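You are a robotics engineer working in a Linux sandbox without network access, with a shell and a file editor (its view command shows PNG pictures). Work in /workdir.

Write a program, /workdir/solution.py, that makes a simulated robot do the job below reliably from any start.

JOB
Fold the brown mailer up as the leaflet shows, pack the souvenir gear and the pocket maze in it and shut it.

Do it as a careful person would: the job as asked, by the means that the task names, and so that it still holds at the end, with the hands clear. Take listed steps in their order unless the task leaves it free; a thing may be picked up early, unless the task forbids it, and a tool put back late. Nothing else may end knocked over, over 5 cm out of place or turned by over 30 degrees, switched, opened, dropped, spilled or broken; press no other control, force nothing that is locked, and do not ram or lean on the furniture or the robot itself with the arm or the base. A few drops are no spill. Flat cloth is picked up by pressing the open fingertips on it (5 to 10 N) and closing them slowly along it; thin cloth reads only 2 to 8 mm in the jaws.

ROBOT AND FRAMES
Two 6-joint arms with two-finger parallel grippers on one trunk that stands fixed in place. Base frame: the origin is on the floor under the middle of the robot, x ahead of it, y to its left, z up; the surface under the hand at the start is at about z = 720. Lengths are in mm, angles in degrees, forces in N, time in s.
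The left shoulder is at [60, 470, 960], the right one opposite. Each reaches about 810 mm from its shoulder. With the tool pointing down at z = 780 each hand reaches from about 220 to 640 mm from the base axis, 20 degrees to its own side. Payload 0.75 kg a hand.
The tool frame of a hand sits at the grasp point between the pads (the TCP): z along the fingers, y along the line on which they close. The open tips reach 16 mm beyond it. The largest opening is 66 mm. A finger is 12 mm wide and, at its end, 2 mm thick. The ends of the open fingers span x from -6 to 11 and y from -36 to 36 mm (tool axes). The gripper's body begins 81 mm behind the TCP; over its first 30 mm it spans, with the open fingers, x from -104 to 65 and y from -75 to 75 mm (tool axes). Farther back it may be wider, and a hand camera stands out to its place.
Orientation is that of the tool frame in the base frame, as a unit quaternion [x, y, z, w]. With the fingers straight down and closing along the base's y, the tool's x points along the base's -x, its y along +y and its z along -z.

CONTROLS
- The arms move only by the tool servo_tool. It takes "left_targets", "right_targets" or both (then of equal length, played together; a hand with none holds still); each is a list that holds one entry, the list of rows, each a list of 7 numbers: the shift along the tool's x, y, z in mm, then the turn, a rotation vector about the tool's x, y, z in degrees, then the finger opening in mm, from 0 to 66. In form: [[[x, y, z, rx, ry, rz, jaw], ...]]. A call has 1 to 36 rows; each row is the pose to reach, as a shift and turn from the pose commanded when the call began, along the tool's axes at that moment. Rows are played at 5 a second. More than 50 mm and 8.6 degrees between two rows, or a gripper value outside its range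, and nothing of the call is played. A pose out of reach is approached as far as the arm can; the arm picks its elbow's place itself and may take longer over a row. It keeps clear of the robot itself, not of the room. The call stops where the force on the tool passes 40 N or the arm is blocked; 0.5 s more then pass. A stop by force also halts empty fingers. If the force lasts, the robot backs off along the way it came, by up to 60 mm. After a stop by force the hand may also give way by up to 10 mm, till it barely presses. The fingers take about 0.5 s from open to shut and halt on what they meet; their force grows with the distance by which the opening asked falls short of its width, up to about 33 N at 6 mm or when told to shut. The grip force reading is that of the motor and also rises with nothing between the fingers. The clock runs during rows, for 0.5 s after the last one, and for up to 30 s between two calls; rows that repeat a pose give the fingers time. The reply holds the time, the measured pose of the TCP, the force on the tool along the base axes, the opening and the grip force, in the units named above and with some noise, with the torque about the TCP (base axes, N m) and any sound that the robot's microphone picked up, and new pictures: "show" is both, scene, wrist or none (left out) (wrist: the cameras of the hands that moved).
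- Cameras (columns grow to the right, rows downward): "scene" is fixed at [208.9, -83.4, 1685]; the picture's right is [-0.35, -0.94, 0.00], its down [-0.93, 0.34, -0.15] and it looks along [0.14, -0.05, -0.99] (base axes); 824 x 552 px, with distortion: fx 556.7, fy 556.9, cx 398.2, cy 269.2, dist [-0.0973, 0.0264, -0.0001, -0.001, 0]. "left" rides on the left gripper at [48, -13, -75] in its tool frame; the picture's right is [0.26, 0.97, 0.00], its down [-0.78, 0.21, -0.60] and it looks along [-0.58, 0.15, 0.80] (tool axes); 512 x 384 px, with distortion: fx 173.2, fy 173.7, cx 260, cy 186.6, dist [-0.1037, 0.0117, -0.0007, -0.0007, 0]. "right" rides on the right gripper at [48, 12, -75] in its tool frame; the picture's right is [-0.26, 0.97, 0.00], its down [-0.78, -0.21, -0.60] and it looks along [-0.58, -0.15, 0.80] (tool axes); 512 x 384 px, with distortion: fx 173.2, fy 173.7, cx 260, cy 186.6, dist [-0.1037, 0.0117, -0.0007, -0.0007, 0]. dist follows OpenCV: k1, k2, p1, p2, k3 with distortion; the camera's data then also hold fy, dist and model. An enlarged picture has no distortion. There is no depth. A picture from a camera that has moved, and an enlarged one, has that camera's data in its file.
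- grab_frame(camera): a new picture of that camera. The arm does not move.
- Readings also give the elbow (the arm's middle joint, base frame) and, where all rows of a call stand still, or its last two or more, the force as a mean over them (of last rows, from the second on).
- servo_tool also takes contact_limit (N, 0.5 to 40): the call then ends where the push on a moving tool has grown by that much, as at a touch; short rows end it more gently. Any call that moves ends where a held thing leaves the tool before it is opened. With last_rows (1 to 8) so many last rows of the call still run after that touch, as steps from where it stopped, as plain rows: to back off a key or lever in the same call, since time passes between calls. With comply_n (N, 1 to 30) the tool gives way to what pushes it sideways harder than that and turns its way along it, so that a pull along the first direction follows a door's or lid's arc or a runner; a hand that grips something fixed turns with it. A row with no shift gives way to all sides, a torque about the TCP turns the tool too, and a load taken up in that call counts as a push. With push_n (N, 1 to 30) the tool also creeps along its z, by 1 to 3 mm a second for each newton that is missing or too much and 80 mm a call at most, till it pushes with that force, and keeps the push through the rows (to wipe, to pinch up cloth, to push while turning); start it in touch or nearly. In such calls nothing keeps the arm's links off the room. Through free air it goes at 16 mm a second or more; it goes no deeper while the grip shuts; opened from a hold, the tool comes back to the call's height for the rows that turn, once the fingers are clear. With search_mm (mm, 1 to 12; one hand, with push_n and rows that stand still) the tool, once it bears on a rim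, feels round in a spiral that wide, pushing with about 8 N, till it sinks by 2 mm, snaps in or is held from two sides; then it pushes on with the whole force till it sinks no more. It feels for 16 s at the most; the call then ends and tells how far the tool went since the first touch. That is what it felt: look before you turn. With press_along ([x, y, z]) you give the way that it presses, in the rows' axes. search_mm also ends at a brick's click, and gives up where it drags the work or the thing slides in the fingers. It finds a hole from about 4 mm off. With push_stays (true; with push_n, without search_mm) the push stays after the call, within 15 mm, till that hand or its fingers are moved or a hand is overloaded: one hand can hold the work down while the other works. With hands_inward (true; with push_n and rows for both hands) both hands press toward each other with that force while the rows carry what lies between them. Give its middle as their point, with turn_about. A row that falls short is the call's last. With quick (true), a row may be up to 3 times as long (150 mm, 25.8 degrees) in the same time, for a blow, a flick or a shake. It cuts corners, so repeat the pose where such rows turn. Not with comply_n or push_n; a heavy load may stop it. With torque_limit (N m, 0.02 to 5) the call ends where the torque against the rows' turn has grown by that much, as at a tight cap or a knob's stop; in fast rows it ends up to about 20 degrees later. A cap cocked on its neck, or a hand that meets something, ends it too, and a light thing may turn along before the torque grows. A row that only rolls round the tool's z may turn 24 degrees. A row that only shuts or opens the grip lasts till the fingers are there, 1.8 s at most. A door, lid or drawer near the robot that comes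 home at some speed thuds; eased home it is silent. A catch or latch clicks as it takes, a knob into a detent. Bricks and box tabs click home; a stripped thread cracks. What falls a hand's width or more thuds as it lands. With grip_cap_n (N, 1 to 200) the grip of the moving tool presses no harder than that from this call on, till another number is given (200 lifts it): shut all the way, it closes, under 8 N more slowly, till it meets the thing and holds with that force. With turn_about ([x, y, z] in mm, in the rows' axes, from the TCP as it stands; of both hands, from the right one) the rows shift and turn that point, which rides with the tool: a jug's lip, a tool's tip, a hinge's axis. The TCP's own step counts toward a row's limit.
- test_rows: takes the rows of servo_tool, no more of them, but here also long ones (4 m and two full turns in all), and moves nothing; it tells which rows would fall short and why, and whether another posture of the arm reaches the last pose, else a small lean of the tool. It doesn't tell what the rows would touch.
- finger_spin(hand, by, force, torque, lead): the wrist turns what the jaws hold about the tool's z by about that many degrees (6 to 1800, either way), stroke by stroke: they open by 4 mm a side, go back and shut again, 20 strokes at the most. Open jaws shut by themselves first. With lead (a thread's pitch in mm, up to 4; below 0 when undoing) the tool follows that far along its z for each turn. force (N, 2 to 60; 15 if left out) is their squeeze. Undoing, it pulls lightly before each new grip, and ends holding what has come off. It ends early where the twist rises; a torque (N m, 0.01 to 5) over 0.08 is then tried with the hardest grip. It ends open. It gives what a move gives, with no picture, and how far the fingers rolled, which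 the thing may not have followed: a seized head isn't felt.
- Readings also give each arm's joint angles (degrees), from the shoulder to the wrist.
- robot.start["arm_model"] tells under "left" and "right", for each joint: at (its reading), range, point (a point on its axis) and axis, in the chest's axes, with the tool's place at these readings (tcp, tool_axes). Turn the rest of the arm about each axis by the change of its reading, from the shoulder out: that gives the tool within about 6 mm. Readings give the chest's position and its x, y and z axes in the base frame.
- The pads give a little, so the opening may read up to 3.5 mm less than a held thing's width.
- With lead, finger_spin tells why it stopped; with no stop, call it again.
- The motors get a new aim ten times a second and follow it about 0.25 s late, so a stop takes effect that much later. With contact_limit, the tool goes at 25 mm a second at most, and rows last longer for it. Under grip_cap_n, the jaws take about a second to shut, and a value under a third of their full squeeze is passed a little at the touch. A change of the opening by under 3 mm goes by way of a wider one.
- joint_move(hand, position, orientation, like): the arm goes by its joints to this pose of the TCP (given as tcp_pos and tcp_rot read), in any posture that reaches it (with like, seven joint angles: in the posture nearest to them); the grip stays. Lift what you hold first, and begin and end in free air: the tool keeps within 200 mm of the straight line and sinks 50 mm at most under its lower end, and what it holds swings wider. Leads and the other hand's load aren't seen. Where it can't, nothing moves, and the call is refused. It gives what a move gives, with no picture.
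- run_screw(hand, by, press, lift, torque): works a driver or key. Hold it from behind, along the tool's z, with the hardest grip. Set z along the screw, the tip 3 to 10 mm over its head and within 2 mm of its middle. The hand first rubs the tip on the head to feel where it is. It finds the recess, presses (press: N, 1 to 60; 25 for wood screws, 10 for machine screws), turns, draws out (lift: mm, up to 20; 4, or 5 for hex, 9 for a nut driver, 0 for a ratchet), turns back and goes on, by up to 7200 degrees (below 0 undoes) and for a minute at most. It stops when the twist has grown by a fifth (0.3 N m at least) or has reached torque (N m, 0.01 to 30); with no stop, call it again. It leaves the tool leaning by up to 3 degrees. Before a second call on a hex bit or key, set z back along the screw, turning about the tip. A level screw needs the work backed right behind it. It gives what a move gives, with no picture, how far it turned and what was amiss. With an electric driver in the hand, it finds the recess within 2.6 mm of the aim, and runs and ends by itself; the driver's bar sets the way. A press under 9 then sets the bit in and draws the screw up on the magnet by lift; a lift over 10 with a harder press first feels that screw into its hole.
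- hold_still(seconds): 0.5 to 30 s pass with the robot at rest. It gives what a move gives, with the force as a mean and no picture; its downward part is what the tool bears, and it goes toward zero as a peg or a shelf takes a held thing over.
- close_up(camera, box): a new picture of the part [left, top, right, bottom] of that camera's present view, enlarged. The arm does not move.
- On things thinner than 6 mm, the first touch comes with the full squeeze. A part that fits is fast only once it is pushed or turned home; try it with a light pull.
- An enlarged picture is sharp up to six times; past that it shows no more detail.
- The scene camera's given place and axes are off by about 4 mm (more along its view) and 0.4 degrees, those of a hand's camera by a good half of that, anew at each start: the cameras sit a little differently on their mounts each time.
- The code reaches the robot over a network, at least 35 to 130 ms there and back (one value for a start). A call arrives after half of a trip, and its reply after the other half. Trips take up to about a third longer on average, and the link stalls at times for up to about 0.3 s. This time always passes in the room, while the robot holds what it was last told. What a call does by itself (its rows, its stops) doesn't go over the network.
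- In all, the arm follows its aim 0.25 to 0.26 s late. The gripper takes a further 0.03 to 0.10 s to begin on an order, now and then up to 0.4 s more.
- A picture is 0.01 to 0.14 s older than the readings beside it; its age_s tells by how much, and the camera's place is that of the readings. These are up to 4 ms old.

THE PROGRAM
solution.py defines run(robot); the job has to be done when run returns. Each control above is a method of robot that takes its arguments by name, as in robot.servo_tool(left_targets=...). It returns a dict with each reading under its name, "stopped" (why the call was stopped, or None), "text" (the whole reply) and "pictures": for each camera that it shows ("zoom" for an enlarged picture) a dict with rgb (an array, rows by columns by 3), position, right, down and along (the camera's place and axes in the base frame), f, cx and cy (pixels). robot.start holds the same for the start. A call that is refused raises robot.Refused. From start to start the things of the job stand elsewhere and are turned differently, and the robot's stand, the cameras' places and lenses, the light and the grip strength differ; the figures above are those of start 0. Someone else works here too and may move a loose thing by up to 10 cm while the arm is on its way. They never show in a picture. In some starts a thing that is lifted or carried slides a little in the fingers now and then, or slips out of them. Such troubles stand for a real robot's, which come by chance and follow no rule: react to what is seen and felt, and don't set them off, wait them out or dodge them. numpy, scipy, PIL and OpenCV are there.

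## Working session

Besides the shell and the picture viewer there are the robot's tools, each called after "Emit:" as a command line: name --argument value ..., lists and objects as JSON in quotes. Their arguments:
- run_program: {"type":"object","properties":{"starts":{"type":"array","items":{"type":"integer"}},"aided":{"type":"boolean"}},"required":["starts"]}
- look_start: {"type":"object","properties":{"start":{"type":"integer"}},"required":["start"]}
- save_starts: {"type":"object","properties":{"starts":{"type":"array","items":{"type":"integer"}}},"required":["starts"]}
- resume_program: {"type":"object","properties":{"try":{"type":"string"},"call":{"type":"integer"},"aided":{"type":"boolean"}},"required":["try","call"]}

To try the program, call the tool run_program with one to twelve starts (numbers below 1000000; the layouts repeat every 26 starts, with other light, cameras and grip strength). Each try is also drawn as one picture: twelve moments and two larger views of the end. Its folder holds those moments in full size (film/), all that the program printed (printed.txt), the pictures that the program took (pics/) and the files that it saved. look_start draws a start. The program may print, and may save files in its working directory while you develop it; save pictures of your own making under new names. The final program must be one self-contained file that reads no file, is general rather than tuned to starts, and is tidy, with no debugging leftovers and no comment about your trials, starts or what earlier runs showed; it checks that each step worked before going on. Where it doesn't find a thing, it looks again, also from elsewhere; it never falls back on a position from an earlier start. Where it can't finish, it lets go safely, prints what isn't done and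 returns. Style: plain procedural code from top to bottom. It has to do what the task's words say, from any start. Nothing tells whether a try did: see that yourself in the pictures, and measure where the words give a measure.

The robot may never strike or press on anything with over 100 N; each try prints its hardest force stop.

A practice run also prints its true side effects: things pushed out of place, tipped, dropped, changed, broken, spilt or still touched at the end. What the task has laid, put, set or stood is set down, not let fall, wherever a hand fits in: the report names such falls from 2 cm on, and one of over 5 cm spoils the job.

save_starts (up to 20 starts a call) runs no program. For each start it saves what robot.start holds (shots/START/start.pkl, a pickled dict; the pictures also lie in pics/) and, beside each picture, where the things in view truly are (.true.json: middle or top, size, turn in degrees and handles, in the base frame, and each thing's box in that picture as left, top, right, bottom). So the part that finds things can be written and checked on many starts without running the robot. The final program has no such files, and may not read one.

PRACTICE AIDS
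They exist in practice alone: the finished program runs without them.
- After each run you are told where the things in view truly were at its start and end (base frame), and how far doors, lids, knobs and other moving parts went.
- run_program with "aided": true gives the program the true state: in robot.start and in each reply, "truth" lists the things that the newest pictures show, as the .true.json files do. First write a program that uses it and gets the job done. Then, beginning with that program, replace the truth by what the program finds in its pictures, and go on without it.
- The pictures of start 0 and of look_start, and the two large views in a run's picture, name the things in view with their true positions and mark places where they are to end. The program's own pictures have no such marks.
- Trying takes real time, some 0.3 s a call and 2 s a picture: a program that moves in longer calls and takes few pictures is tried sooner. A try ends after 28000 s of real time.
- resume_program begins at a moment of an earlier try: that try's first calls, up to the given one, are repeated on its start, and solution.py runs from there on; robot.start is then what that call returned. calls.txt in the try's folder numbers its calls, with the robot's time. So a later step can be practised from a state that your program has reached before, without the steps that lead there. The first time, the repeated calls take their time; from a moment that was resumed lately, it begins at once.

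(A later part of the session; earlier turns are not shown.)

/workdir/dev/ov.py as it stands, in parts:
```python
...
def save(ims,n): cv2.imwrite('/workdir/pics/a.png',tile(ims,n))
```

View /workdir/runs/084_start147/film.png

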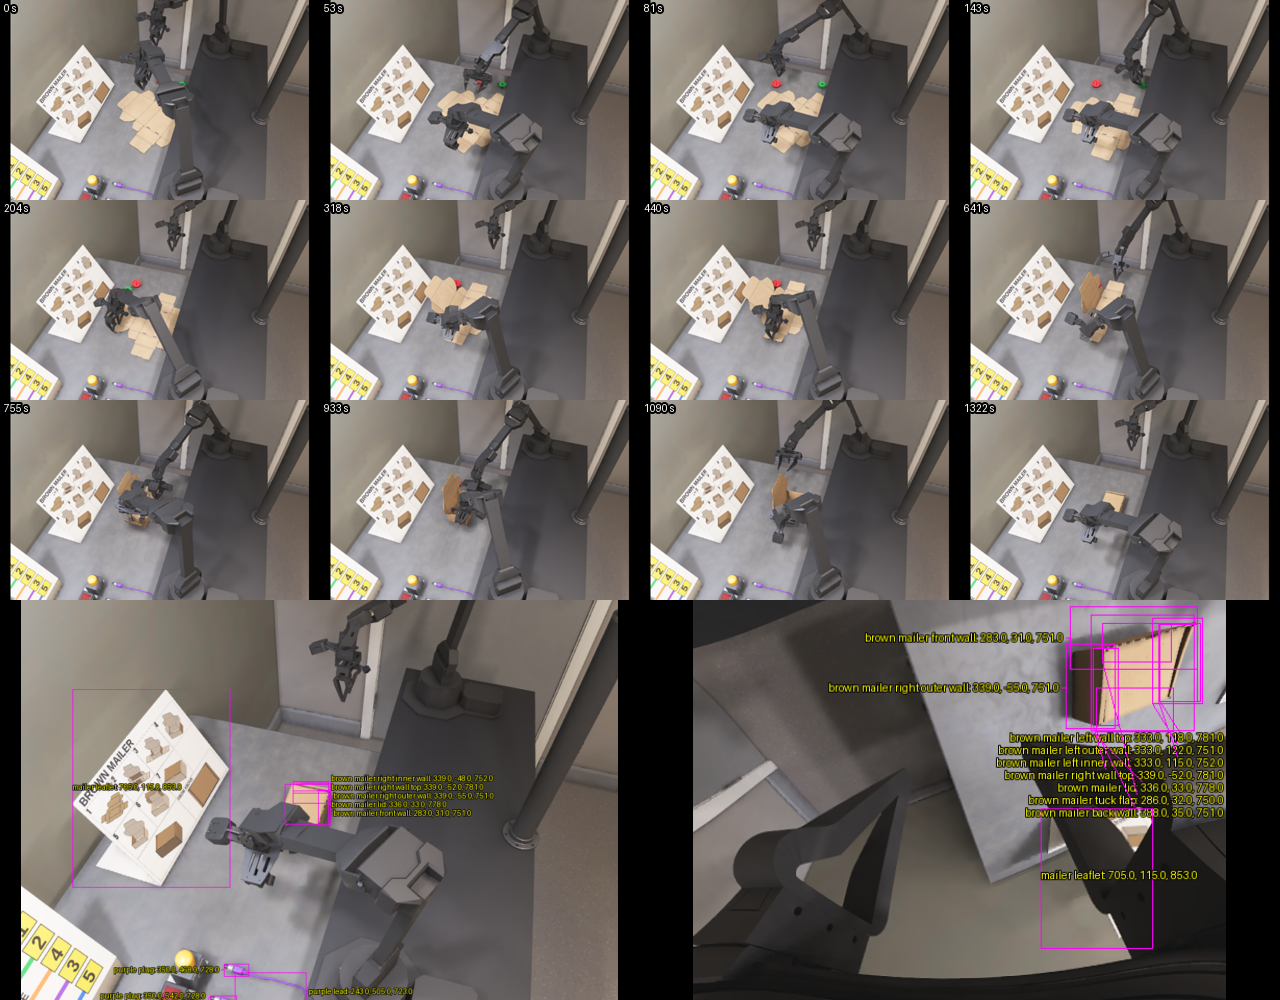

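```bash
cd /workdir && python -c "
from PIL import Image
n=['237_right','261_right','265_right','282_right']
s=Image.new('RGB',(1024,768))
for i,k in enumerate(n): s.paste(Image.open(f'runs/084_start147/pics/{k}.png').convert('RGB'),(512*(i%2),384*(i//2)))
s.save('dev/stop147.png')"; sed -n 205,260p runs/084_start147/calls.txt | tr '\n' ';'; sed -n 965,1004p solution.py
```

```text
205 355.0 s servo_tool;206 356.0 s servo_tool;207 357.4 s servo_tool;208 358.2 s servo_tool;209 359.6 s servo_tool;210 360.4 s servo_tool;211 361.4 s servo_tool;212 365.1 s servo_tool;213 366.6 s servo_tool;214 367.9 s joint_move;215 368.7 s joint_move;216 369.7 s servo_tool;217 371.3 s servo_tool;218 372.7 s servo_tool;219 374.9 s servo_tool;220 376.8 s servo_tool;221 380.1 s servo_tool;222 380.9 s joint_move;223 385.9 s servo_tool;224 385.9 s grab_frame;225 391.9 s servo_tool;226 393.1 s servo_tool;227 393.2 s grab_frame;228 394.7 s servo_tool;229 395.7 s servo_tool;230 396.6 s servo_tool;231 397.8 s servo_tool;232 398.6 s servo_tool;233 400.0 s servo_tool;234 400.8 s servo_tool;235 401.8 s servo_tool;236 405.6 s servo_tool;237 408.9 s servo_tool;238 410.6 s servo_tool;239 411.6 s servo_tool;240 412.4 s servo_tool;241 414.6 s servo_tool;242 418.6 s servo_tool;243 418.7 s grab_frame;244 423.4 s servo_tool;245 424.2 s joint_move;246 426.2 s servo_tool;247 427.4 s servo_tool;248 427.5 s grab_frame;249 429.0 s servo_tool;250 429.9 s servo_tool;251 430.9 s servo_tool;252 432.1 s servo_tool;253 432.9 s servo_tool;254 434.3 s servo_tool;255 435.1 s servo_tool;256 436.1 s servo_tool;257 439.9 s servo_tool;258 443.2 s servo_tool;259 445.2 s servo_tool;260 446.2 s servo_tool;        press(h, path[0], newtons[h])
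    for h, way in ways.items():
        S["load"][h] = (newtons[h] * (0.35 * unit(way) - [0, 0, 1]), TIP)
    play({h: path[1:] for h, path in paths.items()})
    for h in paths:
        bear(h, 0)
    for h in paths:
        unpress(h)
    S["box"] = goal


def pry(h, pivot, way, span, roll):
    """Lifts a flat flap: one fingertip holds the card down beside the crease, the other grips the flap's edge, and the hand rolls."""
    upright = lean(0, 0, 90 * way[1])
    side = np.sign(upright[:2, 1] @ way)
    wide = min(66.0, span + 5)
    level = -np.degrees(CARD / wide) - 0.2
    tip = sided(h, (2.5, -side * wide / 2, 16))

    def rolled(angle, jaw, height=CARD):
        return at(h, [*pivot, height], turn([way[1] * angle, -way[0] * angle, 0]) @ upright, (2.5, -side * jaw / 2, 16))

    swing(h, rolled(level, wide, 100), jaw=wide)
    hover(h, lambda: rolled(level, wide, 45), wide)
    move(h, rolled(level, wide, 9), step=12)
    settle(h)
    move(h, rolled(level, wide), step=3)
    bear(h, 22, tip)
    move(h, rolled(level, span), jaw=span - 15, grip_cap_n=7, rest=3)
    bear(h, 24, tip, -3 * S["box"][:3, :2] @ [way[0] * SIDE[h], way[1]])
    move(h, rolled(level + 0.7, span), grip_cap_n=13, rest=1)
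    play({h: [rolled(a, span - 2) for a in np.r_[np.arange(level + 1.3, 1, 0.6), np.arange(1.5, 19, 1.5)]]})
    S["load"][h] = (0.8 * S["load"][h][0], tip)
    play({h: [rolled(a, span - 2) for a in np.arange(19.5, roll + 0.1, 1.5)]})
    play({h: [rolled(a, span - 2) for a in np.linspace(roll - 3, 0.45 * roll, 6)]})
    S["load"][h] = (np.array([0, 0, -8.0]), tip)
    move(h, rolled(0.45 * roll, wide), jaw=wide, grip_cap_n=200, rest=1)
    bear(h, 0)
    move(h, [lifted(S["aim"][h], 0, 15), lifted(S["aim"][h], 70, 15)], step=12)
```

View /workdir/dev/stop147.png

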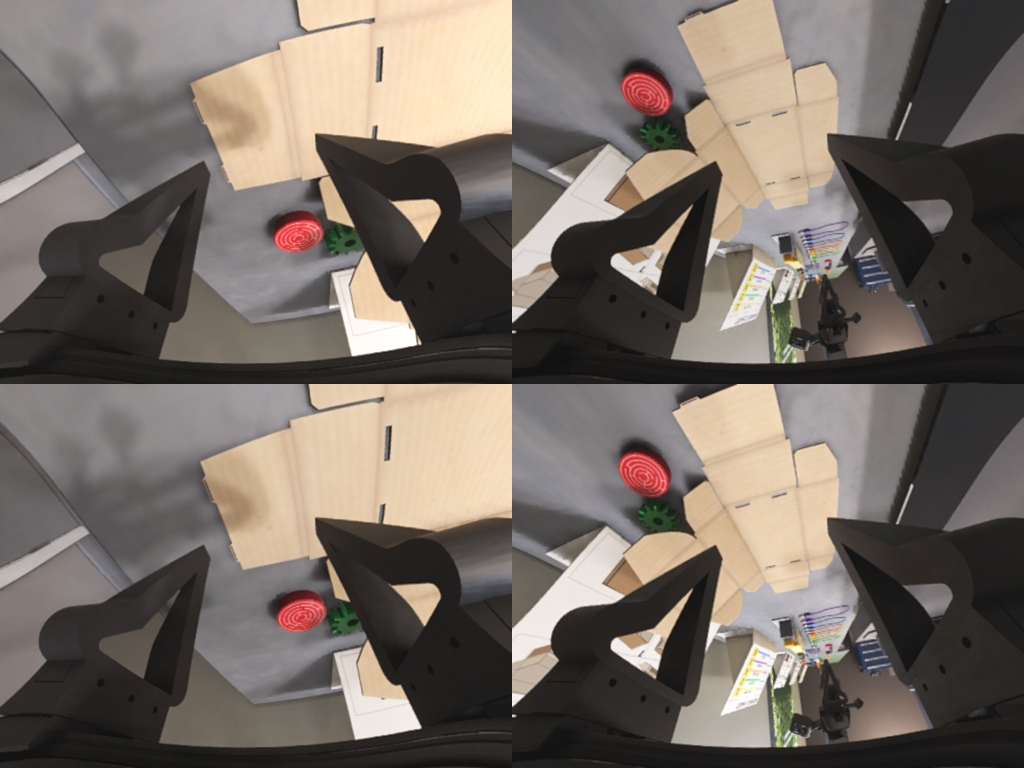

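Emit:
run_program --starts '[148,149,150,151,152,153,154,155,156,157,158,159]'

```text
start 148: the program ran to its end; ended at 1281 s after 625 calls; force stops 0; side effects: none; picture: runs/085_start148/film.png
truly, at the start (base frame, mm): brown mailer middle [353.0, 89.0, 721.0], turned -81.0 degrees; souvenir gear middle [325.0, -117.0, 731.0], turned -112.0 degrees; brown mailer inside top [357.0, 90.0, 723.0], turned -81.0 degrees; pocket maze middle [518.0, -125.0, 728.0], turned -178.0 degrees; brown mailer right inner wall middle [383.0, -92.0, 721.0], turned to 0.0 degrees (shut 90.0, open 0.0); brown mailer right wall top middle [377.0, -60.0, 721.0], turned to -0.0 degrees (shut 90.0, open 0.0); brown mailer right outer wall middle [372.0, -28.0, 721.0], turned to -0.0 degrees (shut 90.0, open 0.0); brown mailer front wall middle [273.0, 76.0, 721.0], turned to 0.0 degrees (shut 90.0, open 0.0); brown mailer right front ear middle [291.0, -31.0, 721.0], turned to -0.0 degrees (shut 90.0, open 0.0); brown mailer left outer wall middle [335.0, 205.0, 721.0], turned to -0.0 degrees (shut 90.0, open 0.0); brown mailer back wall middle [435.0, 102.0, 721.0], turned to -0.0 degrees (shut 90.0, open 0.0); brown mailer left front ear middle [257.0, 183.0, 721.0], turned to -0.0 degrees (shut 90.0, open 0.0); brown mailer left wall top middle [329.0, 238.0, 721.0], turned to 0.0 degrees (shut 90.0, open 0.0); brown mailer left back ear middle [416.0, 208.0, 721.0], turned to 0.0 degrees (shut 90.0, open 0.0); brown mailer right back ear middle [450.0, -5.0, 721.0], turned to 0.0 degrees (shut 90.0, open 0.0); brown mailer left inner wall middle [324.0, 270.0, 721.0], turned to 0.0 degrees (shut 90.0, open 0.0)
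truly, at the end (base frame, mm): brown mailer left wall top middle [345.0, 126.0, 781.0], turned to 82.8 degrees (shut 90.0, open 0.0); brown mailer left outer wall middle [345.0, 129.0, 751.0], turned to 89.6 degrees (shut 90.0, open 0.0); brown mailer left inner wall middle [345.0, 122.0, 752.0], turned to 96.5 degrees (shut 90.0, open 0.0); brown mailer left lid wing middle [347.0, 116.0, 757.0], turned to 94.1 degrees (shut 90.0, open 0.0); brown mailer right wall top middle [358.0, -44.0, 781.0], turned to 82.0 degrees (shut 90.0, open 0.0); brown mailer lid middle [352.0, 41.0, 778.0], turned to 91.3 degrees (shut 90.0, open 0.0); brown mailer right outer wall middle [358.0, -47.0, 751.0], turned to 89.6 degrees (shut 90.0, open 0.0); brown mailer right inner wall middle [358.0, -40.0, 752.0], turned to 97.2 degrees (shut 90.0, open 0.0); brown mailer front wall middle [299.0, 37.0, 751.0], turned to 89.0 degrees (shut 90.0, open 0.0); brown mailer tuck flap middle [302.0, 37.0, 750.0], turned to 88.3 degrees (shut 90.0, open 0.0); brown mailer back wall middle [403.0, 45.0, 751.0], turned to 91.3 degrees (shut 90.0, open 0.0); purple plug middle [450.0, 568.0, 728.0], turned -90.0 degrees; purple lead middle [343.0, 605.0, 723.0]; purple plug middle [450.0, 642.0, 728.0], turned -90.0 degrees
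truly, parts that move: brown mailer right inner wall turns from 90 (shut) to 0 (open) degrees: 0 at the start, 0 to 109.5 on the way, 97.2 at the end; brown mailer right wall top turns from 90 (shut) to 0 (open) degrees: -0 at the start, -2.5 to 83 on the way, 82 at the end; brown mailer right outer wall turns from 90 (shut) to 0 (open) degrees: -0 at the start, -0.2 to 90.5 on the way, 89.6 at the end; brown mailer front wall turns from 90 (shut) to 0 (open) degrees: 0 at the start, 0 to 139.6 on the way, 89 at the end; brown mailer right front ear turns from 90 (shut) to 0 (open) degrees: -0 at the start, -10 to 141.1 on the way, 89.5 at the end; brown mailer left outer wall turns from 90 (shut) to 0 (open) degrees: -0 at the start, -0.2 to 91 on the way, 89.6 at the end; brown mailer back wall turns from 90 (shut) to 0 (open) degrees: -0 at the start, -0.1 to 142.9 on the way, 91.3 at the end; brown mailer left front ear turns from 90 (shut) to 0 (open) degrees: -0 at the start, -10 to 141.3 on the way, 89.5 at the end
Done.

start 149: the program ran to its end; ended at 1198 s after 584 calls; force stops 0; side effects: none; picture: runs/085_start149/film.png
truly, at the start (base frame, mm): brown mailer middle [348.0, 142.0, 722.0], turned -77.0 degrees; souvenir gear middle [343.0, -168.0, 728.0], turned -166.0 degrees; brown mailer inside top [352.0, 143.0, 723.0], turned -77.0 degrees; pocket maze middle [489.0, -111.0, 728.0], turned 15.0 degrees; brown mailer back wall middle [429.0, 161.0, 722.0], turned to -0.0 degrees (shut 90.0, open 0.0); brown mailer left back ear middle [403.0, 266.0, 722.0], turned to -0.0 degrees (shut 90.0, open 0.0); brown mailer left outer wall middle [322.0, 257.0, 722.0], turned to -0.0 degrees (shut 90.0, open 0.0); brown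 mailer lid middle [507.0, 179.0, 722.0], turned to 0.0 degrees (shut 90.0, open 0.0); brown mailer right back ear middle [451.0, 55.0, 722.0], turned to -0.0 degrees (shut 90.0, open 0.0); brown mailer front wall middle [269.0, 124.0, 722.0], turned to -0.0 degrees (shut 90.0, open 0.0); brown mailer right outer wall middle [375.0, 27.0, 722.0], turned to -0.0 degrees (shut 90.0, open 0.0); brown mailer left lid wing middle [485.0, 275.0, 722.0], turned to -0.0 degrees (shut 90.0, open 0.0); brown mailer left wall top middle [314.0, 289.0, 722.0], turned to -0.0 degrees (shut 90.0, open 0.0); brown mailer left front ear middle [246.0, 229.0, 722.0], turned to -0.0 degrees (shut 90.0, open 0.0); brown mailer right lid wing middle [529.0, 83.0, 722.0], turned to -0.0 degrees (shut 90.0, open 0.0); brown mailer right wall top middle [383.0, -5.0, 722.0], turned to -0.0 degrees (shut 90.0, open 0.0)
truly, at the end (base frame, mm): brown mailer left wall top middle [347.0, 126.0, 781.0], turned to 83.6 degrees (shut 90.0, open 0.0); brown mailer left outer wall middle [347.0, 129.0, 751.0], turned to 89.6 degrees (shut 90.0, open 0.0); brown mailer left inner wall middle [347.0, 122.0, 752.0], turned to 95.7 degrees (shut 90.0, open 0.0); brown mailer left lid wing middle [348.0, 116.0, 757.0], turned to 93.9 degrees (shut 90.0, open 0.0); purple plug middle [450.0, 468.0, 728.0], turned -90.0 degrees; purple lead middle [343.0, 505.0, 723.0]; brown mailer right wall top middle [354.0, -45.0, 781.0], turned to 83.7 degrees (shut 90.0, open 0.0); brown mailer lid middle [351.0, 40.0, 778.0], turned to 91.3 degrees (shut 90.0, open 0.0); brown mailer right outer wall middle [354.0, -48.0, 751.0], turned to 89.6 degrees (shut 90.0, open 0.0); brown mailer right inner wall middle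 [354.0, -41.0, 752.0], turned to 95.5 degrees (shut 90.0, open 0.0); brown mailer front wall middle [297.0, 38.0, 751.0], turned to 89.1 degrees (shut 90.0, open 0.0); brown mailer tuck flap middle [301.0, 38.0, 750.0], turned to 88.3 degrees (shut 90.0, open 0.0); brown mailer right lid wing middle [354.0, -35.0, 757.0], turned to 93.0 degrees (shut 90.0, open 0.0); brown mailer back wall middle [402.0, 42.0, 751.0], turned to 91.3 degrees (shut 90.0, open 0.0)
truly, parts that move: brown mailer back wall turns from 90 (shut) to 0 (open) degrees: -0 at the start, -0.1 to 143.3 on the way, 91.3 at the end; brown mailer left back ear turns from 90 (shut) to 0 (open) degrees: -0 at the start, -17.2 to 140 on the way, 89.5 at the end; brown mailer left outer wall turns from 90 (shut) to 0 (open) degrees: -0 at the start, -0.2 to 90.5 on the way, 89.6 at the end; brown mailer lid turns from 90 (shut) to 0 (open) degrees: 0 at the start, -3.1 to 91.3 on the way, 91.3 at the end; brown mailer right back ear turns from 90 (shut) to 0 (open) degrees: -0 at the start, -19.7 to 137 on the way, 90 at the end; brown mailer front wall turns from 90 (shut) to 0 (open) degrees: -0 at the start, -0 to 142.1 on the way, 89.1 at the end; brown mailer right outer wall turns from 90 (shut) to 0 (open) degrees: -0 at the start, -0.2 to 90.5 on the way, 89.6 at the end; brown mailer left lid wing turns from 90 (shut) to 0 (open) degrees: -0 at the start, -0 to 159.8 on the way, 93.9 at the end
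Done.

start 150: the program ran to its end; ended at 1167 s after 566 calls; force stops 0; side effects: none; picture: runs/085_start150/film.png
truly, at the start (base frame, mm): brown mailer middle [305.0, 98.0, 721.0], turned -91.0 degrees; souvenir gear middle [334.0, -167.0, 728.0], turned -11.0 degrees; brown mailer inside top [309.0, 98.0, 723.0], turned -91.0 degrees; pocket maze middle [474.0, -200.0, 728.0], turned 162.0 degrees; brown mailer left outer wall middle [306.0, 216.0, 721.0], turned to -0.0 degrees (shut 90.0, open 0.0); brown mailer back wall middle [387.0, 97.0, 721.0], turned to -0.0 degrees (shut 90.0, open 0.0); brown mailer left back ear middle [387.0, 205.0, 721.0], turned to 0.0 degrees (shut 90.0, open 0.0); brown mailer front wall middle [223.0, 99.0, 721.0], turned to 0.0 degrees (shut 90.0, open 0.0); brown mailer left wall top middle [306.0, 249.0, 721.0], turned to 0.0 degrees (shut 90.0, open 0.0); brown mailer left front ear middle [225.0, 207.0, 721.0], turned to -0.0 degrees (shut 90.0, open 0.0); brown mailer left inner wall middle [307.0, 281.0, 721.0], turned to 0.0 degrees (shut 90.0, open 0.0); brown mailer lid middle [467.0, 96.0, 721.0], turned to -0.0 degrees (shut 90.0, open 0.0); brown mailer right inner wall middle [302.0, -85.0, 721.0], turned to 0.0 degrees (shut 90.0, open 0.0); brown mailer left lid wing middle [469.0, 194.0, 721.0], turned to 0.0 degrees (shut 90.0, open 0.0); brown mailer right outer wall middle [303.0, -20.0, 721.0], turned to -0.0 degrees (shut 90.0, open 0.0); brown mailer right back ear middle [384.0, -11.0, 721.0], turned to 0.0 degrees (shut 90.0, open 0.0)
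truly, at the end (base frame, mm): brown mailer left wall top middle [335.0, 126.0, 781.0], turned to 83.2 degrees (shut 90.0, open 0.0); brown mailer left outer wall middle [335.0, 129.0, 751.0], turned to 89.6 degrees (shut 90.0, open 0.0); brown mailer left inner wall middle [336.0, 122.0, 752.0], turned to 96.0 degrees (shut 90.0, open 0.0); brown mailer left lid wing middle [337.0, 116.0, 757.0], turned to 94.3 degrees (shut 90.0, open 0.0); purple plug middle [350.0, 468.0, 728.0], turned -90.0 degrees; brown mailer right wall top middle [347.0, -44.0, 781.0], turned to 83.6 degrees (shut 90.0, open 0.0); purple lead middle [243.0, 505.0, 723.0]; brown mailer lid middle [342.0, 41.0, 778.0], turned to 91.3 degrees (shut 90.0, open 0.0); brown mailer right outer wall middle [348.0, -47.0, 751.0], turned to 89.6 degrees (shut 90.0, open 0.0); brown mailer right inner wall middle [347.0, -40.0, 752.0], turned to 95.7 degrees (shut 90.0, open 0.0); brown mailer tuck flap middle [292.0, 37.0, 750.0], turned to 88.3 degrees (shut 90.0, open 0.0); brown mailer front wall middle [289.0, 37.0, 751.0], turned to 89.0 degrees (shut 90.0, open 0.0); brown mailer back wall middle [393.0, 45.0, 751.0], turned to 91.3 degrees (shut 90.0, open 0.0); mailer leaflet middle [690.0, 87.0, 853.0], turned -85.0 degrees
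truly, parts that move: brown mailer left outer wall turns from 90 (shut) to 0 (open) degrees: -0 at the start, -0.2 to 90.5 on the way, 89.6 at the end; brown mailer back wall turns from 90 (shut) to 0 (open) degrees: -0 at the start, -0.1 to 143.3 on the way, 91.3 at the end; brown mailer left back ear turns from 90 (shut) to 0 (open) degrees: 0 at the start, -17 to 137.5 on the way, 89.5 at the end; brown mailer front wall turns from 90 (shut) to 0 (open) degrees: 0 at the start, 0 to 142.7 on the way, 89 at the end; brown mailer left wall top turns from 90 (shut) to 0 (open) degrees: 0 at the start, 0 to 94.3 on the way, 83.2 at the end; brown mailer left front ear turns from 90 (shut) to 0 (open) degrees: -0 at the start, -17.5 to 139.3 on the way, 89.4 at the end; brown mailer left inner wall turns from 90 (shut) to 0 (open) degrees: 0 at the start, -0.1 to 109.8 on the way, 96 at the end; brown mailer lid turns from 90 (shut) to 0 (open) degrees: -0 at the start, -2.8 to 91.4 on the way, 91.3 at the end
Done.

start 151: the program ran to its end; ended at 1271 s after 621 calls; force stops 0; side effects: none; picture: runs/085_start151/film.png
truly, at the start (base frame, mm): brown mailer middle [323.0, 22.0, 721.0], turned -90.0 degrees; souvenir gear middle [393.0, -141.0, 730.0], turned 8.0 degrees; brown mailer inside top [327.0, 22.0, 723.0], turned -90.0 degrees; pocket maze middle [571.0, -43.0, 731.0], turned 176.0 degrees; brown mailer right inner wall middle [324.0, -161.0, 721.0], turned to -0.0 degrees (shut 90.0, open 0.0); brown mailer right wall top middle [324.0, -129.0, 721.0], turned to 0.0 degrees (shut 90.0, open 0.0); brown mailer right outer wall middle [324.0, -96.0, 721.0], turned to -0.0 degrees (shut 90.0, open 0.0); brown mailer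 left back ear middle [402.0, 131.0, 722.0], turned to 0.0 degrees (shut 90.0, open 0.0); brown mailer right back ear middle [404.0, -85.0, 722.0], turned to 0.0 degrees (shut 90.0, open 0.0); brown mailer left wall top middle [321.0, 173.0, 722.0], turned to -0.0 degrees (shut 90.0, open 0.0); brown mailer left outer wall middle [322.0, 140.0, 722.0], turned to -0.0 degrees (shut 90.0, open 0.0); brown mailer left inner wall middle [321.0, 205.0, 722.0], turned to -0.0 degrees (shut 90.0, open 0.0); brown mailer left lid wing middle [485.0, 122.0, 721.0], turned to 0.0 degrees (shut 90.0, open 0.0); brown mailer right front ear middle [243.0, -87.0, 721.0], turned to 0.0 degrees (shut 90.0, open 0.0); brown mailer back wall middle [405.0, 23.0, 722.0], turned to 0.0 degrees (shut 90.0, open 0.0); brown mailer right lid wing middle [486.0, -75.0, 721.0], turned to 0.0 degrees (shut 90.0, open 0.0)
truly, at the end (base frame, mm): brown mailer left wall top middle [345.0, 125.0, 781.0], turned to 82.8 degrees (shut 90.0, open 0.0); brown mailer left outer wall middle [345.0, 128.0, 751.0], turned to 89.6 degrees (shut 90.0, open 0.0); brown mailer left inner wall middle [346.0, 121.0, 752.0], turned to 96.5 degrees (shut 90.0, open 0.0); brown mailer left lid wing middle [347.0, 115.0, 757.0], turned to 94.8 degrees (shut 90.0, open 0.0); brown mailer right wall top middle [352.0, -46.0, 781.0], turned to 83.6 degrees (shut 90.0, open 0.0); brown mailer lid middle [349.0, 39.0, 778.0], turned to 91.3 degrees (shut 90.0, open 0.0); brown mailer right outer wall middle [352.0, -49.0, 751.0], turned to 89.6 degrees (shut 90.0, open 0.0); brown mailer right inner wall middle [352.0, -42.0, 752.0], turned to 95.6 degrees (shut 90.0, open 0.0); brown mailer front wall middle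 [296.0, 38.0, 751.0], turned to 89.0 degrees (shut 90.0, open 0.0); brown mailer tuck flap middle [299.0, 38.0, 750.0], turned to 88.3 degrees (shut 90.0, open 0.0); brown mailer back wall middle [400.0, 41.0, 751.0], turned to 91.3 degrees (shut 90.0, open 0.0)
truly, parts that move: brown mailer right inner wall turns from 90 (shut) to 0 (open) degrees: -0 at the start, -0.1 to 110 on the way, 95.6 at the end; brown mailer right wall top turns from 90 (shut) to 0 (open) degrees: 0 at the start, 0 to 92.7 on the way, 83.6 at the end; brown mailer right outer wall turns from 90 (shut) to 0 (open) degrees: -0 at the start, -0.2 to 90.5 on the way, 89.6 at the end; brown mailer left back ear turns from 90 (shut) to 0 (open) degrees: 0 at the start, -16.4 to 137.7 on the way, 89.5 at the end; brown mailer right back ear turns from 90 (shut) to 0 (open) degrees: 0 at the start, -19.1 to 140.4 on the way, 89.5 at the end; brown mailer left wall top turns from 90 (shut) to 0 (open) degrees: -0 at the start, -0.7 to 92.1 on the way, 82.8 at the end; brown mailer left outer wall turns from 90 (shut) to 0 (open) degrees: -0 at the start, -0.3 to 90.5 on the way, 89.6 at the end; brown mailer left inner wall turns from 90 (shut) to 0 (open) degrees: -0 at the start, -0 to 110 on the way, 96.5 at the end
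Done.

start 152: the program ran to its end; ended at 1381 s after 652 calls; force stops 0; side effects: none; picture: runs/085_start152/film.png
truly, at the start (base frame, mm): brown mailer middle [360.0, 27.0, 721.0], turned -127.0 degrees; souvenir gear middle [337.0, -220.0, 728.0], turned -133.0 degrees; brown mailer inside top [363.0, 25.0, 723.0], turned -127.0 degrees; pocket maze middle [448.0, -142.0, 731.0], turned -96.0 degrees; brown mailer left front ear middle [360.0, 162.0, 722.0], turned to -0.0 degrees (shut 90.0, open 0.0); brown mailer left outer wall middle [431.0, 121.0, 721.0], turned to -0.0 degrees (shut 90.0, open 0.0); brown mailer left wall top middle [450.0, 148.0, 722.0], turned to -0.0 degrees (shut 90.0, open 0.0); brown mailer left inner wall middle [470.0, 173.0, 722.0], turned to -0.0 degrees (shut 90.0, open 0.0); brown mailer front wall middle [295.0, 76.0, 722.0], turned to -0.0 degrees (shut 90.0, open 0.0); brown mailer left back ear middle [489.0, 65.0, 721.0], turned to 0.0 degrees (shut 90.0, open 0.0); brown mailer back wall middle [426.0, -22.0, 721.0], turned to -0.0 degrees (shut 90.0, open 0.0); brown mailer right lid wing middle [431.0, -150.0, 721.0], turned to -0.0 degrees (shut 90.0, open 0.0); brown mailer left lid wing middle [549.0, 8.0, 721.0], turned to 0.0 degrees (shut 90.0, open 0.0); brown mailer right front ear middle [231.0, -11.0, 721.0], turned to -0.0 degrees (shut 90.0, open 0.0); brown mailer right back ear middle [360.0, -108.0, 721.0], turned to 0.0 degrees (shut 90.0, open 0.0); brown mailer right outer wall middle [289.0, -68.0, 721.0], turned to 0.0 degrees (shut 90.0, open 0.0)
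truly, at the end (base frame, mm): brown mailer left wall top middle [344.0, 124.0, 781.0], turned to 81.7 degrees (shut 90.0, open 0.0); brown mailer left outer wall middle [343.0, 128.0, 751.0], turned to 89.6 degrees (shut 90.0, open 0.0); brown mailer left inner wall middle [344.0, 121.0, 753.0], turned to 97.5 degrees (shut 90.0, open 0.0); brown mailer left lid wing middle [345.0, 115.0, 757.0], turned to 93.5 degrees (shut 90.0, open 0.0); purple plug middle [400.0, 468.0, 728.0], turned -90.0 degrees; purple lead middle [293.0, 505.0, 723.0]; brown mailer right wall top middle [351.0, -46.0, 781.0], turned to 82.1 degrees (shut 90.0, open 0.0); brown mailer lid middle [347.0, 39.0, 778.0], turned to 91.3 degrees (shut 90.0, open 0.0); brown mailer right outer wall middle [351.0, -49.0, 751.0], turned to 89.6 degrees (shut 90.0, open 0.0); brown mailer right inner wall middle [350.0, -42.0, 752.0], turned to 97.2 degrees (shut 90.0, open 0.0); brown mailer front wall middle [294.0, 37.0, 751.0], turned to 89.0 degrees (shut 90.0, open 0.0); brown mailer tuck flap middle [297.0, 37.0, 750.0], turned to 88.3 degrees (shut 90.0, open 0.0); brown mailer right lid wing middle [351.0, -36.0, 757.0], turned to 93.4 degrees (shut 90.0, open 0.0); purple plug middle [400.0, 542.0, 728.0], turned -90.0 degrees; brown mailer back wall middle [399.0, 41.0, 751.0], turned to 91.3 degrees (shut 90.0, open 0.0); blue plug middle [400.0, 603.0, 728.0], turned -90.0 degrees
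truly, parts that move: brown mailer left front ear turns from 90 (shut) to 0 (open) degrees: -0 at the start, -14.9 to 136.4 on the way, 89.5 at the end; brown mailer left outer wall turns from 90 (shut) to 0 (open) degrees: -0 at the start, -0.2 to 90.5 on the way, 89.6 at the end; brown mailer left wall top turns from 90 (shut) to 0 (open) degrees: -0 at the start, -0 to 92.1 on the way, 81.7 at the end; brown mailer left inner wall turns from 90 (shut) to 0 (open) degrees: -0 at the start, -0.2 to 108.8 on the way, 97.5 at the end; brown mailer front wall turns from 90 (shut) to 0 (open) degrees: -0 at the start, -0 to 142 on the way, 89 at the end; brown mailer left back ear turns from 90 (shut) to 0 (open) degrees: 0 at the start, -15.4 to 137.3 on the way, 89.5 at the end; brown mailer back wall turns from 90 (shut) to 0 (open) degrees: -0 at the start, -0.1 to 142.8 on the way, 91.3 at the end; brown mailer right lid wing turns from 90 (shut) to 0 (open) degrees: -0 at the start, -0.7 to 158.6 on the way, 93.4 at the end
Done.

start 153: the program ran to its end; ended at 1214 s after 563 calls; force stops 0; side effects: none; picture: runs/085_start153/film.png
truly, at the start (base frame, mm): brown mailer middle [297.0, -27.0, 721.0], turned -95.0 degrees; souvenir gear middle [378.0, -250.0, 728.0], turned -75.0 degrees; brown mailer inside top [301.0, -27.0, 723.0], turned -95.0 degrees; pocket maze middle [591.0, -198.0, 728.0], turned 14.0 degrees; brown mailer left outer wall middle [308.0, 91.0, 721.0], turned to -0.0 degrees (shut 90.0, open 0.0); brown mailer left front ear middle [227.0, 88.0, 721.0], turned to -0.0 degrees (shut 90.0, open 0.0); brown mailer front wall middle [216.0, -19.0, 721.0], turned to 0.0 degrees (shut 90.0, open 0.0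); brown mailer left wall top middle [311.0, 123.0, 721.0], turned to 0.0 degrees (shut 90.0, open 0.0); brown mailer left back ear middle [387.0, 73.0, 721.0], turned to 0.0 degrees (shut 90.0, open 0.0); brown mailer back wall middle [379.0, -34.0, 721.0], turned to -0.0 degrees (shut 90.0, open 0.0); brown mailer left inner wall middle [314.0, 156.0, 721.0], turned to 0.0 degrees (shut 90.0, open 0.0); brown mailer right inner wall middle [280.0, -209.0, 721.0], turned to 0.0 degrees (shut 90.0, open 0.0); brown mailer right wall top middle [283.0, -177.0, 721.0], turned to 0.0 degrees (shut 90.0, open 0.0); brown mailer right outer wall middle [286.0, -144.0, 721.0], turned to -0.0 degrees (shut 90.0, open 0.0); brown mailer right front ear middle [207.0, -127.0, 721.0], turned to -0.0 degrees (shut 90.0, open 0.0); brown mailer right back ear middle [367.0, -142.0, 721.0], turned to 0.0 degrees (shut 90.0, open 0.0)
truly, at the end (base frame, mm): brown mailer left wall top middle [336.0, 129.0, 781.0], turned to 82.9 degrees (shut 90.0, open 0.0); brown mailer left outer wall middle [335.0, 132.0, 751.0], turned to 89.6 degrees (shut 90.0, open 0.0); brown mailer left inner wall middle [336.0, 125.0, 752.0], turned to 96.3 degrees (shut 90.0, open 0.0); brown mailer left lid wing middle [337.0, 119.0, 757.0], turned to 94.4 degrees (shut 90.0, open 0.0); purple plug middle [400.0, 468.0, 728.0], turned -90.0 degrees; brown mailer lid middle [343.0, 44.0, 778.0], turned to 91.3 degrees (shut 90.0, open 0.0); brown mailer right wall top middle [350.0, -41.0, 781.0], turned to 83.1 degrees (shut 90.0, open 0.0); brown mailer right outer wall middle [350.0, -44.0, 751.0], turned to 89.6 degrees (shut 90.0, open 0.0); brown mailer right inner wall middle [349.0, -37.0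, 752.0], turned to 96.2 degrees (shut 90.0, open 0.0); brown mailer tuck flap middle [293.0, 40.0, 750.0], turned to 88.3 degrees (shut 90.0, open 0.0); brown mailer front wall middle [290.0, 40.0, 751.0], turned to 89.0 degrees (shut 90.0, open 0.0); brown mailer back wall middle [394.0, 48.0, 751.0], turned to 91.3 degrees (shut 90.0, open 0.0)
truly, parts that move: brown mailer left outer wall turns from 90 (shut) to 0 (open) degrees: -0 at the start, -0.2 to 90.5 on the way, 89.6 at the end; brown mailer left front ear turns from 90 (shut) to 0 (open) degrees: -0 at the start, -13.5 to 140.3 on the way, 89.5 at the end; brown mailer front wall turns from 90 (shut) to 0 (open) degrees: 0 at the start, 0 to 141.3 on the way, 89 at the end; brown mailer left wall top turns from 90 (shut) to 0 (open) degrees: 0 at the start, 0 to 92.7 on the way, 82.9 at the end; brown mailer left back ear turns from 90 (shut) to 0 (open) degrees: 0 at the start, -17 to 135.6 on the way, 89.5 at the end; brown mailer back wall turns from 90 (shut) to 0 (open) degrees: -0 at the start, -0.1 to 143.2 on the way, 91.3 at the end; brown mailer left inner wall turns from 90 (shut) to 0 (open) degrees: 0 at the start, 0 to 107 on the way, 96.3 at the end; brown mailer right inner wall turns from 90 (shut) to 0 (open) degrees: 0 at the start, 0 to 109.1 on the way, 96.2 at the end
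Done.

start 154: the program ran to its end; ended at 1224 s after 597 calls; force stops 0; side effects: none; picture: runs/085_start154/film.png
truly, at the start (base frame, mm): brown mailer middle [385.0, 130.0, 721.0], turned -87.0 degrees; souvenir gear middle [325.0, -133.0, 728.0], turned 99.0 degrees; brown mailer inside top [389.0, 130.0, 723.0], turned -87.0 degrees; pocket maze middle [504.0, -106.0, 728.0], turned 41.0 degrees; brown mailer left outer wall middle [379.0, 248.0, 721.0], turned to -0.0 degrees (shut 90.0, open 0.0); brown mailer front wall middle [303.0, 126.0, 721.0], turned to 0.0 degrees (shut 90.0, open 0.0); brown mailer back wall middle [467.0, 134.0, 721.0], turned to -0.0 degrees (shut 90.0, open 0.0); brown mailer left front ear middle [299.0, 234.0, 721.0], turned to -0.0 degrees (shut 90.0, open 0.0); brown mailer left back ear middle [460.0, 242.0, 721.0], turned to 0.0 degrees (shut 90.0, open 0.0); brown mailer left wall top middle [377.0, 281.0, 721.0], turned to 0.0 degrees (shut 90.0, open 0.0); brown mailer left inner wall middle [376.0, 313.0, 721.0], turned to 0.0 degrees (shut 90.0, open 0.0); brown mailer right inner wall middle [394.0, -53.0, 721.0], turned to 0.0 degrees (shut 90.0, open 0.0); brown mailer right outer wall middle [391.0, 12.0, 721.0], turned to -0.0 degrees (shut 90.0, open 0.0); brown mailer right wall top middle [392.0, -21.0, 721.0], turned to 0.0 degrees (shut 90.0, open 0.0); brown mailer right front ear middle [310.0, 18.0, 721.0], turned to -0.0 degrees (shut 90.0, open 0.0); brown mailer right back ear middle [471.0, 26.0, 721.0], turned to 0.0 degrees (shut 90.0, open 0.0)
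truly, at the end (base frame, mm): brown mailer left wall top middle [345.0, 130.0, 781.0], turned to 83.2 degrees (shut 90.0, open 0.0); brown mailer left outer wall middle [345.0, 133.0, 751.0], turned to 89.6 degrees (shut 90.0, open 0.0); brown mailer left inner wall middle [345.0, 126.0, 752.0], turned to 96.0 degrees (shut 90.0, open 0.0); brown mailer left lid wing middle [346.0, 120.0, 757.0], turned to 94.2 degrees (shut 90.0, open 0.0); brown mailer right wall top middle [353.0, -41.0, 781.0], turned to 84.2 degrees (shut 90.0, open 0.0); brown mailer lid middle [349.0, 45.0, 778.0], turned to 91.3 degrees (shut 90.0, open 0.0); brown mailer right outer wall middle [353.0, -44.0, 751.0], turned to 89.6 degrees (shut 90.0, open 0.0); brown mailer right inner wall middle [353.0, -37.0, 752.0], turned to 95.1 degrees (shut 90.0, open 0.0); brown mailer front wall middle [296.0, 42.0, 751.0], turned to 89.0 degrees (shut 90.0, open 0.0); brown mailer tuck flap middle [299.0, 42.0, 750.0], turned to 88.3 degrees (shut 90.0, open 0.0); brown mailer back wall middle [401.0, 47.0, 751.0], turned to 91.3 degrees (shut 90.0, open 0.0)
truly, parts that move: brown mailer left outer wall turns from 90 (shut) to 0 (open) degrees: -0 at the start, -0.2 to 90.5 on the way, 89.6 at the end; brown mailer front wall turns from 90 (shut) to 0 (open) degrees: 0 at the start, 0 to 142.6 on the way, 89 at the end; brown mailer back wall turns from 90 (shut) to 0 (open) degrees: -0 at the start, -0.1 to 143 on the way, 91.3 at the end; brown mailer left front ear turns from 90 (shut) to 0 (open) degrees: -0 at the start, -17.3 to 140.2 on the way, 89.4 at the end; brown mailer left back ear turns from 90 (shut) to 0 (open) degrees: 0 at the start, -16.3 to 138.4 on the way, 89.5 at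 the end; brown mailer left wall top turns from 90 (shut) to 0 (open) degrees: 0 at the start, 0 to 94 on the way, 83.2 at the end; brown mailer left inner wall turns from 90 (shut) to 0 (open) degrees: 0 at the start, -0.1 to 108 on the way, 96 at the end; brown mailer right inner wall turns from 90 (shut) to 0 (open) degrees: 0 at the start, -0.1 to 108.1 on the way, 95.1 at the end
Done.

start 155: the program ran to its end; ended at 1236 s after 600 calls; force stops 0; side effects: none; picture: runs/085_start155/film.png
truly, at the start (base frame, mm): brown mailer middle [336.0, 153.0, 721.0], turned -106.0 degrees; souvenir gear middle [371.0, -122.0, 728.0], turned -50.0 degrees; brown mailer inside top [340.0, 152.0, 723.0], turned -106.0 degrees; pocket maze middle [258.0, -39.0, 731.0], turned 12.0 degrees; brown mailer right inner wall middle [285.0, -23.0, 721.0], turned to 0.0 degrees (shut 90.0, open 0.0); brown mailer right wall top middle [294.0, 8.0, 721.0], turned to -0.0 degrees (shut 90.0, open 0.0); brown mailer right outer wall middle [303.0, 40.0, 721.0], turned to -0.0 degrees (shut 90.0, open 0.0); brown mailer right back ear middle [383.0, 27.0, 721.0], turned to -0.0 degrees (shut 90.0, open 0.0); brown mailer right front ear middle [228.0, 72.0, 721.0], turned to -0.0 degrees (shut 90.0, open 0.0); brown mailer left outer wall middle [369.0, 266.0, 721.0], turned to 0.0 degrees (shut 90.0, open 0.0); brown mailer left back ear middle [443.0, 234.0, 721.0], turned to 0.0 degrees (shut 90.0, open 0.0); brown mailer back wall middle [415.0, 130.0, 721.0], turned to -0.0 degrees (shut 90.0, open 0.0); brown mailer left wall top middle [378.0, 298.0, 721.0], turned to 0.0 degrees (shut 90.0, open 0.0); brown mailer left front ear middle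 [288.0, 279.0, 721.0], turned to -0.0 degrees (shut 90.0, open 0.0); brown mailer front wall middle [257.0, 176.0, 721.0], turned to 0.0 degrees (shut 90.0, open 0.0); brown mailer right lid wing middle [465.0, 13.0, 721.0], turned to 0.0 degrees (shut 90.0, open 0.0)
truly, at the end (base frame, mm): brown mailer left wall top middle [344.0, 130.0, 781.0], turned to 83.5 degrees (shut 90.0, open 0.0); brown mailer left outer wall middle [344.0, 133.0, 751.0], turned to 89.6 degrees (shut 90.0, open 0.0); brown mailer left inner wall middle [344.0, 126.0, 752.0], turned to 95.8 degrees (shut 90.0, open 0.0); brown mailer left lid wing middle [345.0, 121.0, 757.0], turned to 93.4 degrees (shut 90.0, open 0.0); brown mailer lid middle [349.0, 45.0, 778.0], turned to 91.3 degrees (shut 90.0, open 0.0); brown mailer right wall top middle [353.0, -40.0, 781.0], turned to 84.2 degrees (shut 90.0, open 0.0); brown mailer front wall middle [296.0, 42.0, 751.0], turned to 88.9 degrees (shut 90.0, open 0.0); brown mailer tuck flap middle [299.0, 42.0, 750.0], turned to 88.2 degrees (shut 90.0, open 0.0); brown mailer right outer wall middle [354.0, -43.0, 751.0], turned to 89.6 degrees (shut 90.0, open 0.0); brown mailer right inner wall middle [353.0, -36.0, 752.0], turned to 95.1 degrees (shut 90.0, open 0.0); purple plug middle [400.0, 568.0, 728.0], turned -90.0 degrees; mailer leaflet middle [738.0, 184.0, 853.0], turned -95.0 degrees
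truly, parts that move: brown mailer right inner wall turns from 90 (shut) to 0 (open) degrees: 0 at the start, 0 to 108.8 on the way, 95.1 at the end; brown mailer right wall top turns from 90 (shut) to 0 (open) degrees: -0 at the start, -0 to 94.2 on the way, 84.2 at the end; brown mailer right outer wall turns from 90 (shut) to 0 (open) degrees: -0 at the start, -0.2 to 90.6 on the way, 89.6 at the end; brown mailer right back ear turns from 90 (shut) to 0 (open) degrees: -0 at the start, -19.9 to 139.6 on the way, 90 at the end; brown mailer right front ear turns from 90 (shut) to 0 (open) degrees: -0 at the start, -17.6 to 141.9 on the way, 89.4 at the end; brown mailer left outer wall turns from 90 (shut) to 0 (open) degrees: 0 at the start, -0.2 to 90.5 on the way, 89.6 at the end; brown mailer left back ear turns from 90 (shut) to 0 (open) degrees: 0 at the start, -17.6 to 138.3 on the way, 89.5 at the end; brown mailer back wall turns from 90 (shut) to 0 (open) degrees: -0 at the start, -0.2 to 143.4 on the way, 91.3 at the end
Done.

start 156: the program ran to its end; ended at 1295 s after 627 calls; force stops 1, the hardest at 40 N; side effects: none; picture: runs/085_start156/film.png
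truly, at the start (base frame, mm): brown mailer middle [318.0, -67.0, 721.0], turned -59.0 degrees; souvenir gear middle [303.0, -281.0, 728.0], turned 103.0 degrees; brown mailer inside top [321.0, -65.0, 723.0], turned -59.0 degrees; pocket maze middle [506.0, -253.0, 728.0], turned -45.0 degrees; brown mailer left outer wall middle [257.0, 34.0, 721.0], turned to -0.0 degrees (shut 90.0, open 0.0); brown mailer left back ear middle [331.0, 67.0, 721.0], turned to 0.0 degrees (shut 90.0, open 0.0); brown mailer left wall top middle [240.0, 62.0, 721.0], turned to 0.0 degrees (shut 90.0, open 0.0); brown mailer back wall middle [388.0, -25.0, 721.0], turned to -0.0 degrees (shut 90.0, open 0.0); brown mailer left front ear middle [193.0, -17.0, 721.0], turned to -0.0 degrees (shut 90.0, open 0.0); brown mailer left inner wall middle [223.0, 89.0, 721.0], turned to 0.0 degrees (shut 90.0, open 0.0); brown mailer front wall middle [248.0, -110.0, 721.0], turned to 0.0 degrees (shut 90.0, open 0.0); brown mailer left lid wing middle [406.0, 101.0, 721.0], turned to 0.0 degrees (shut 90.0, open 0.0); brown mailer lid middle [457.0, 17.0, 721.0], turned to -0.0 degrees (shut 90.0, open 0.0); brown mailer right outer wall middle [379.0, -168.0, 721.0], turned to -0.0 degrees (shut 90.0, open 0.0); brown mailer right back ear middle [443.0, -118.0, 721.0], turned to 0.0 degrees (shut 90.0, open 0.0); brown mailer right front ear middle [305.0, -201.0, 721.0], turned to -0.0 degrees (shut 90.0, open 0.0)
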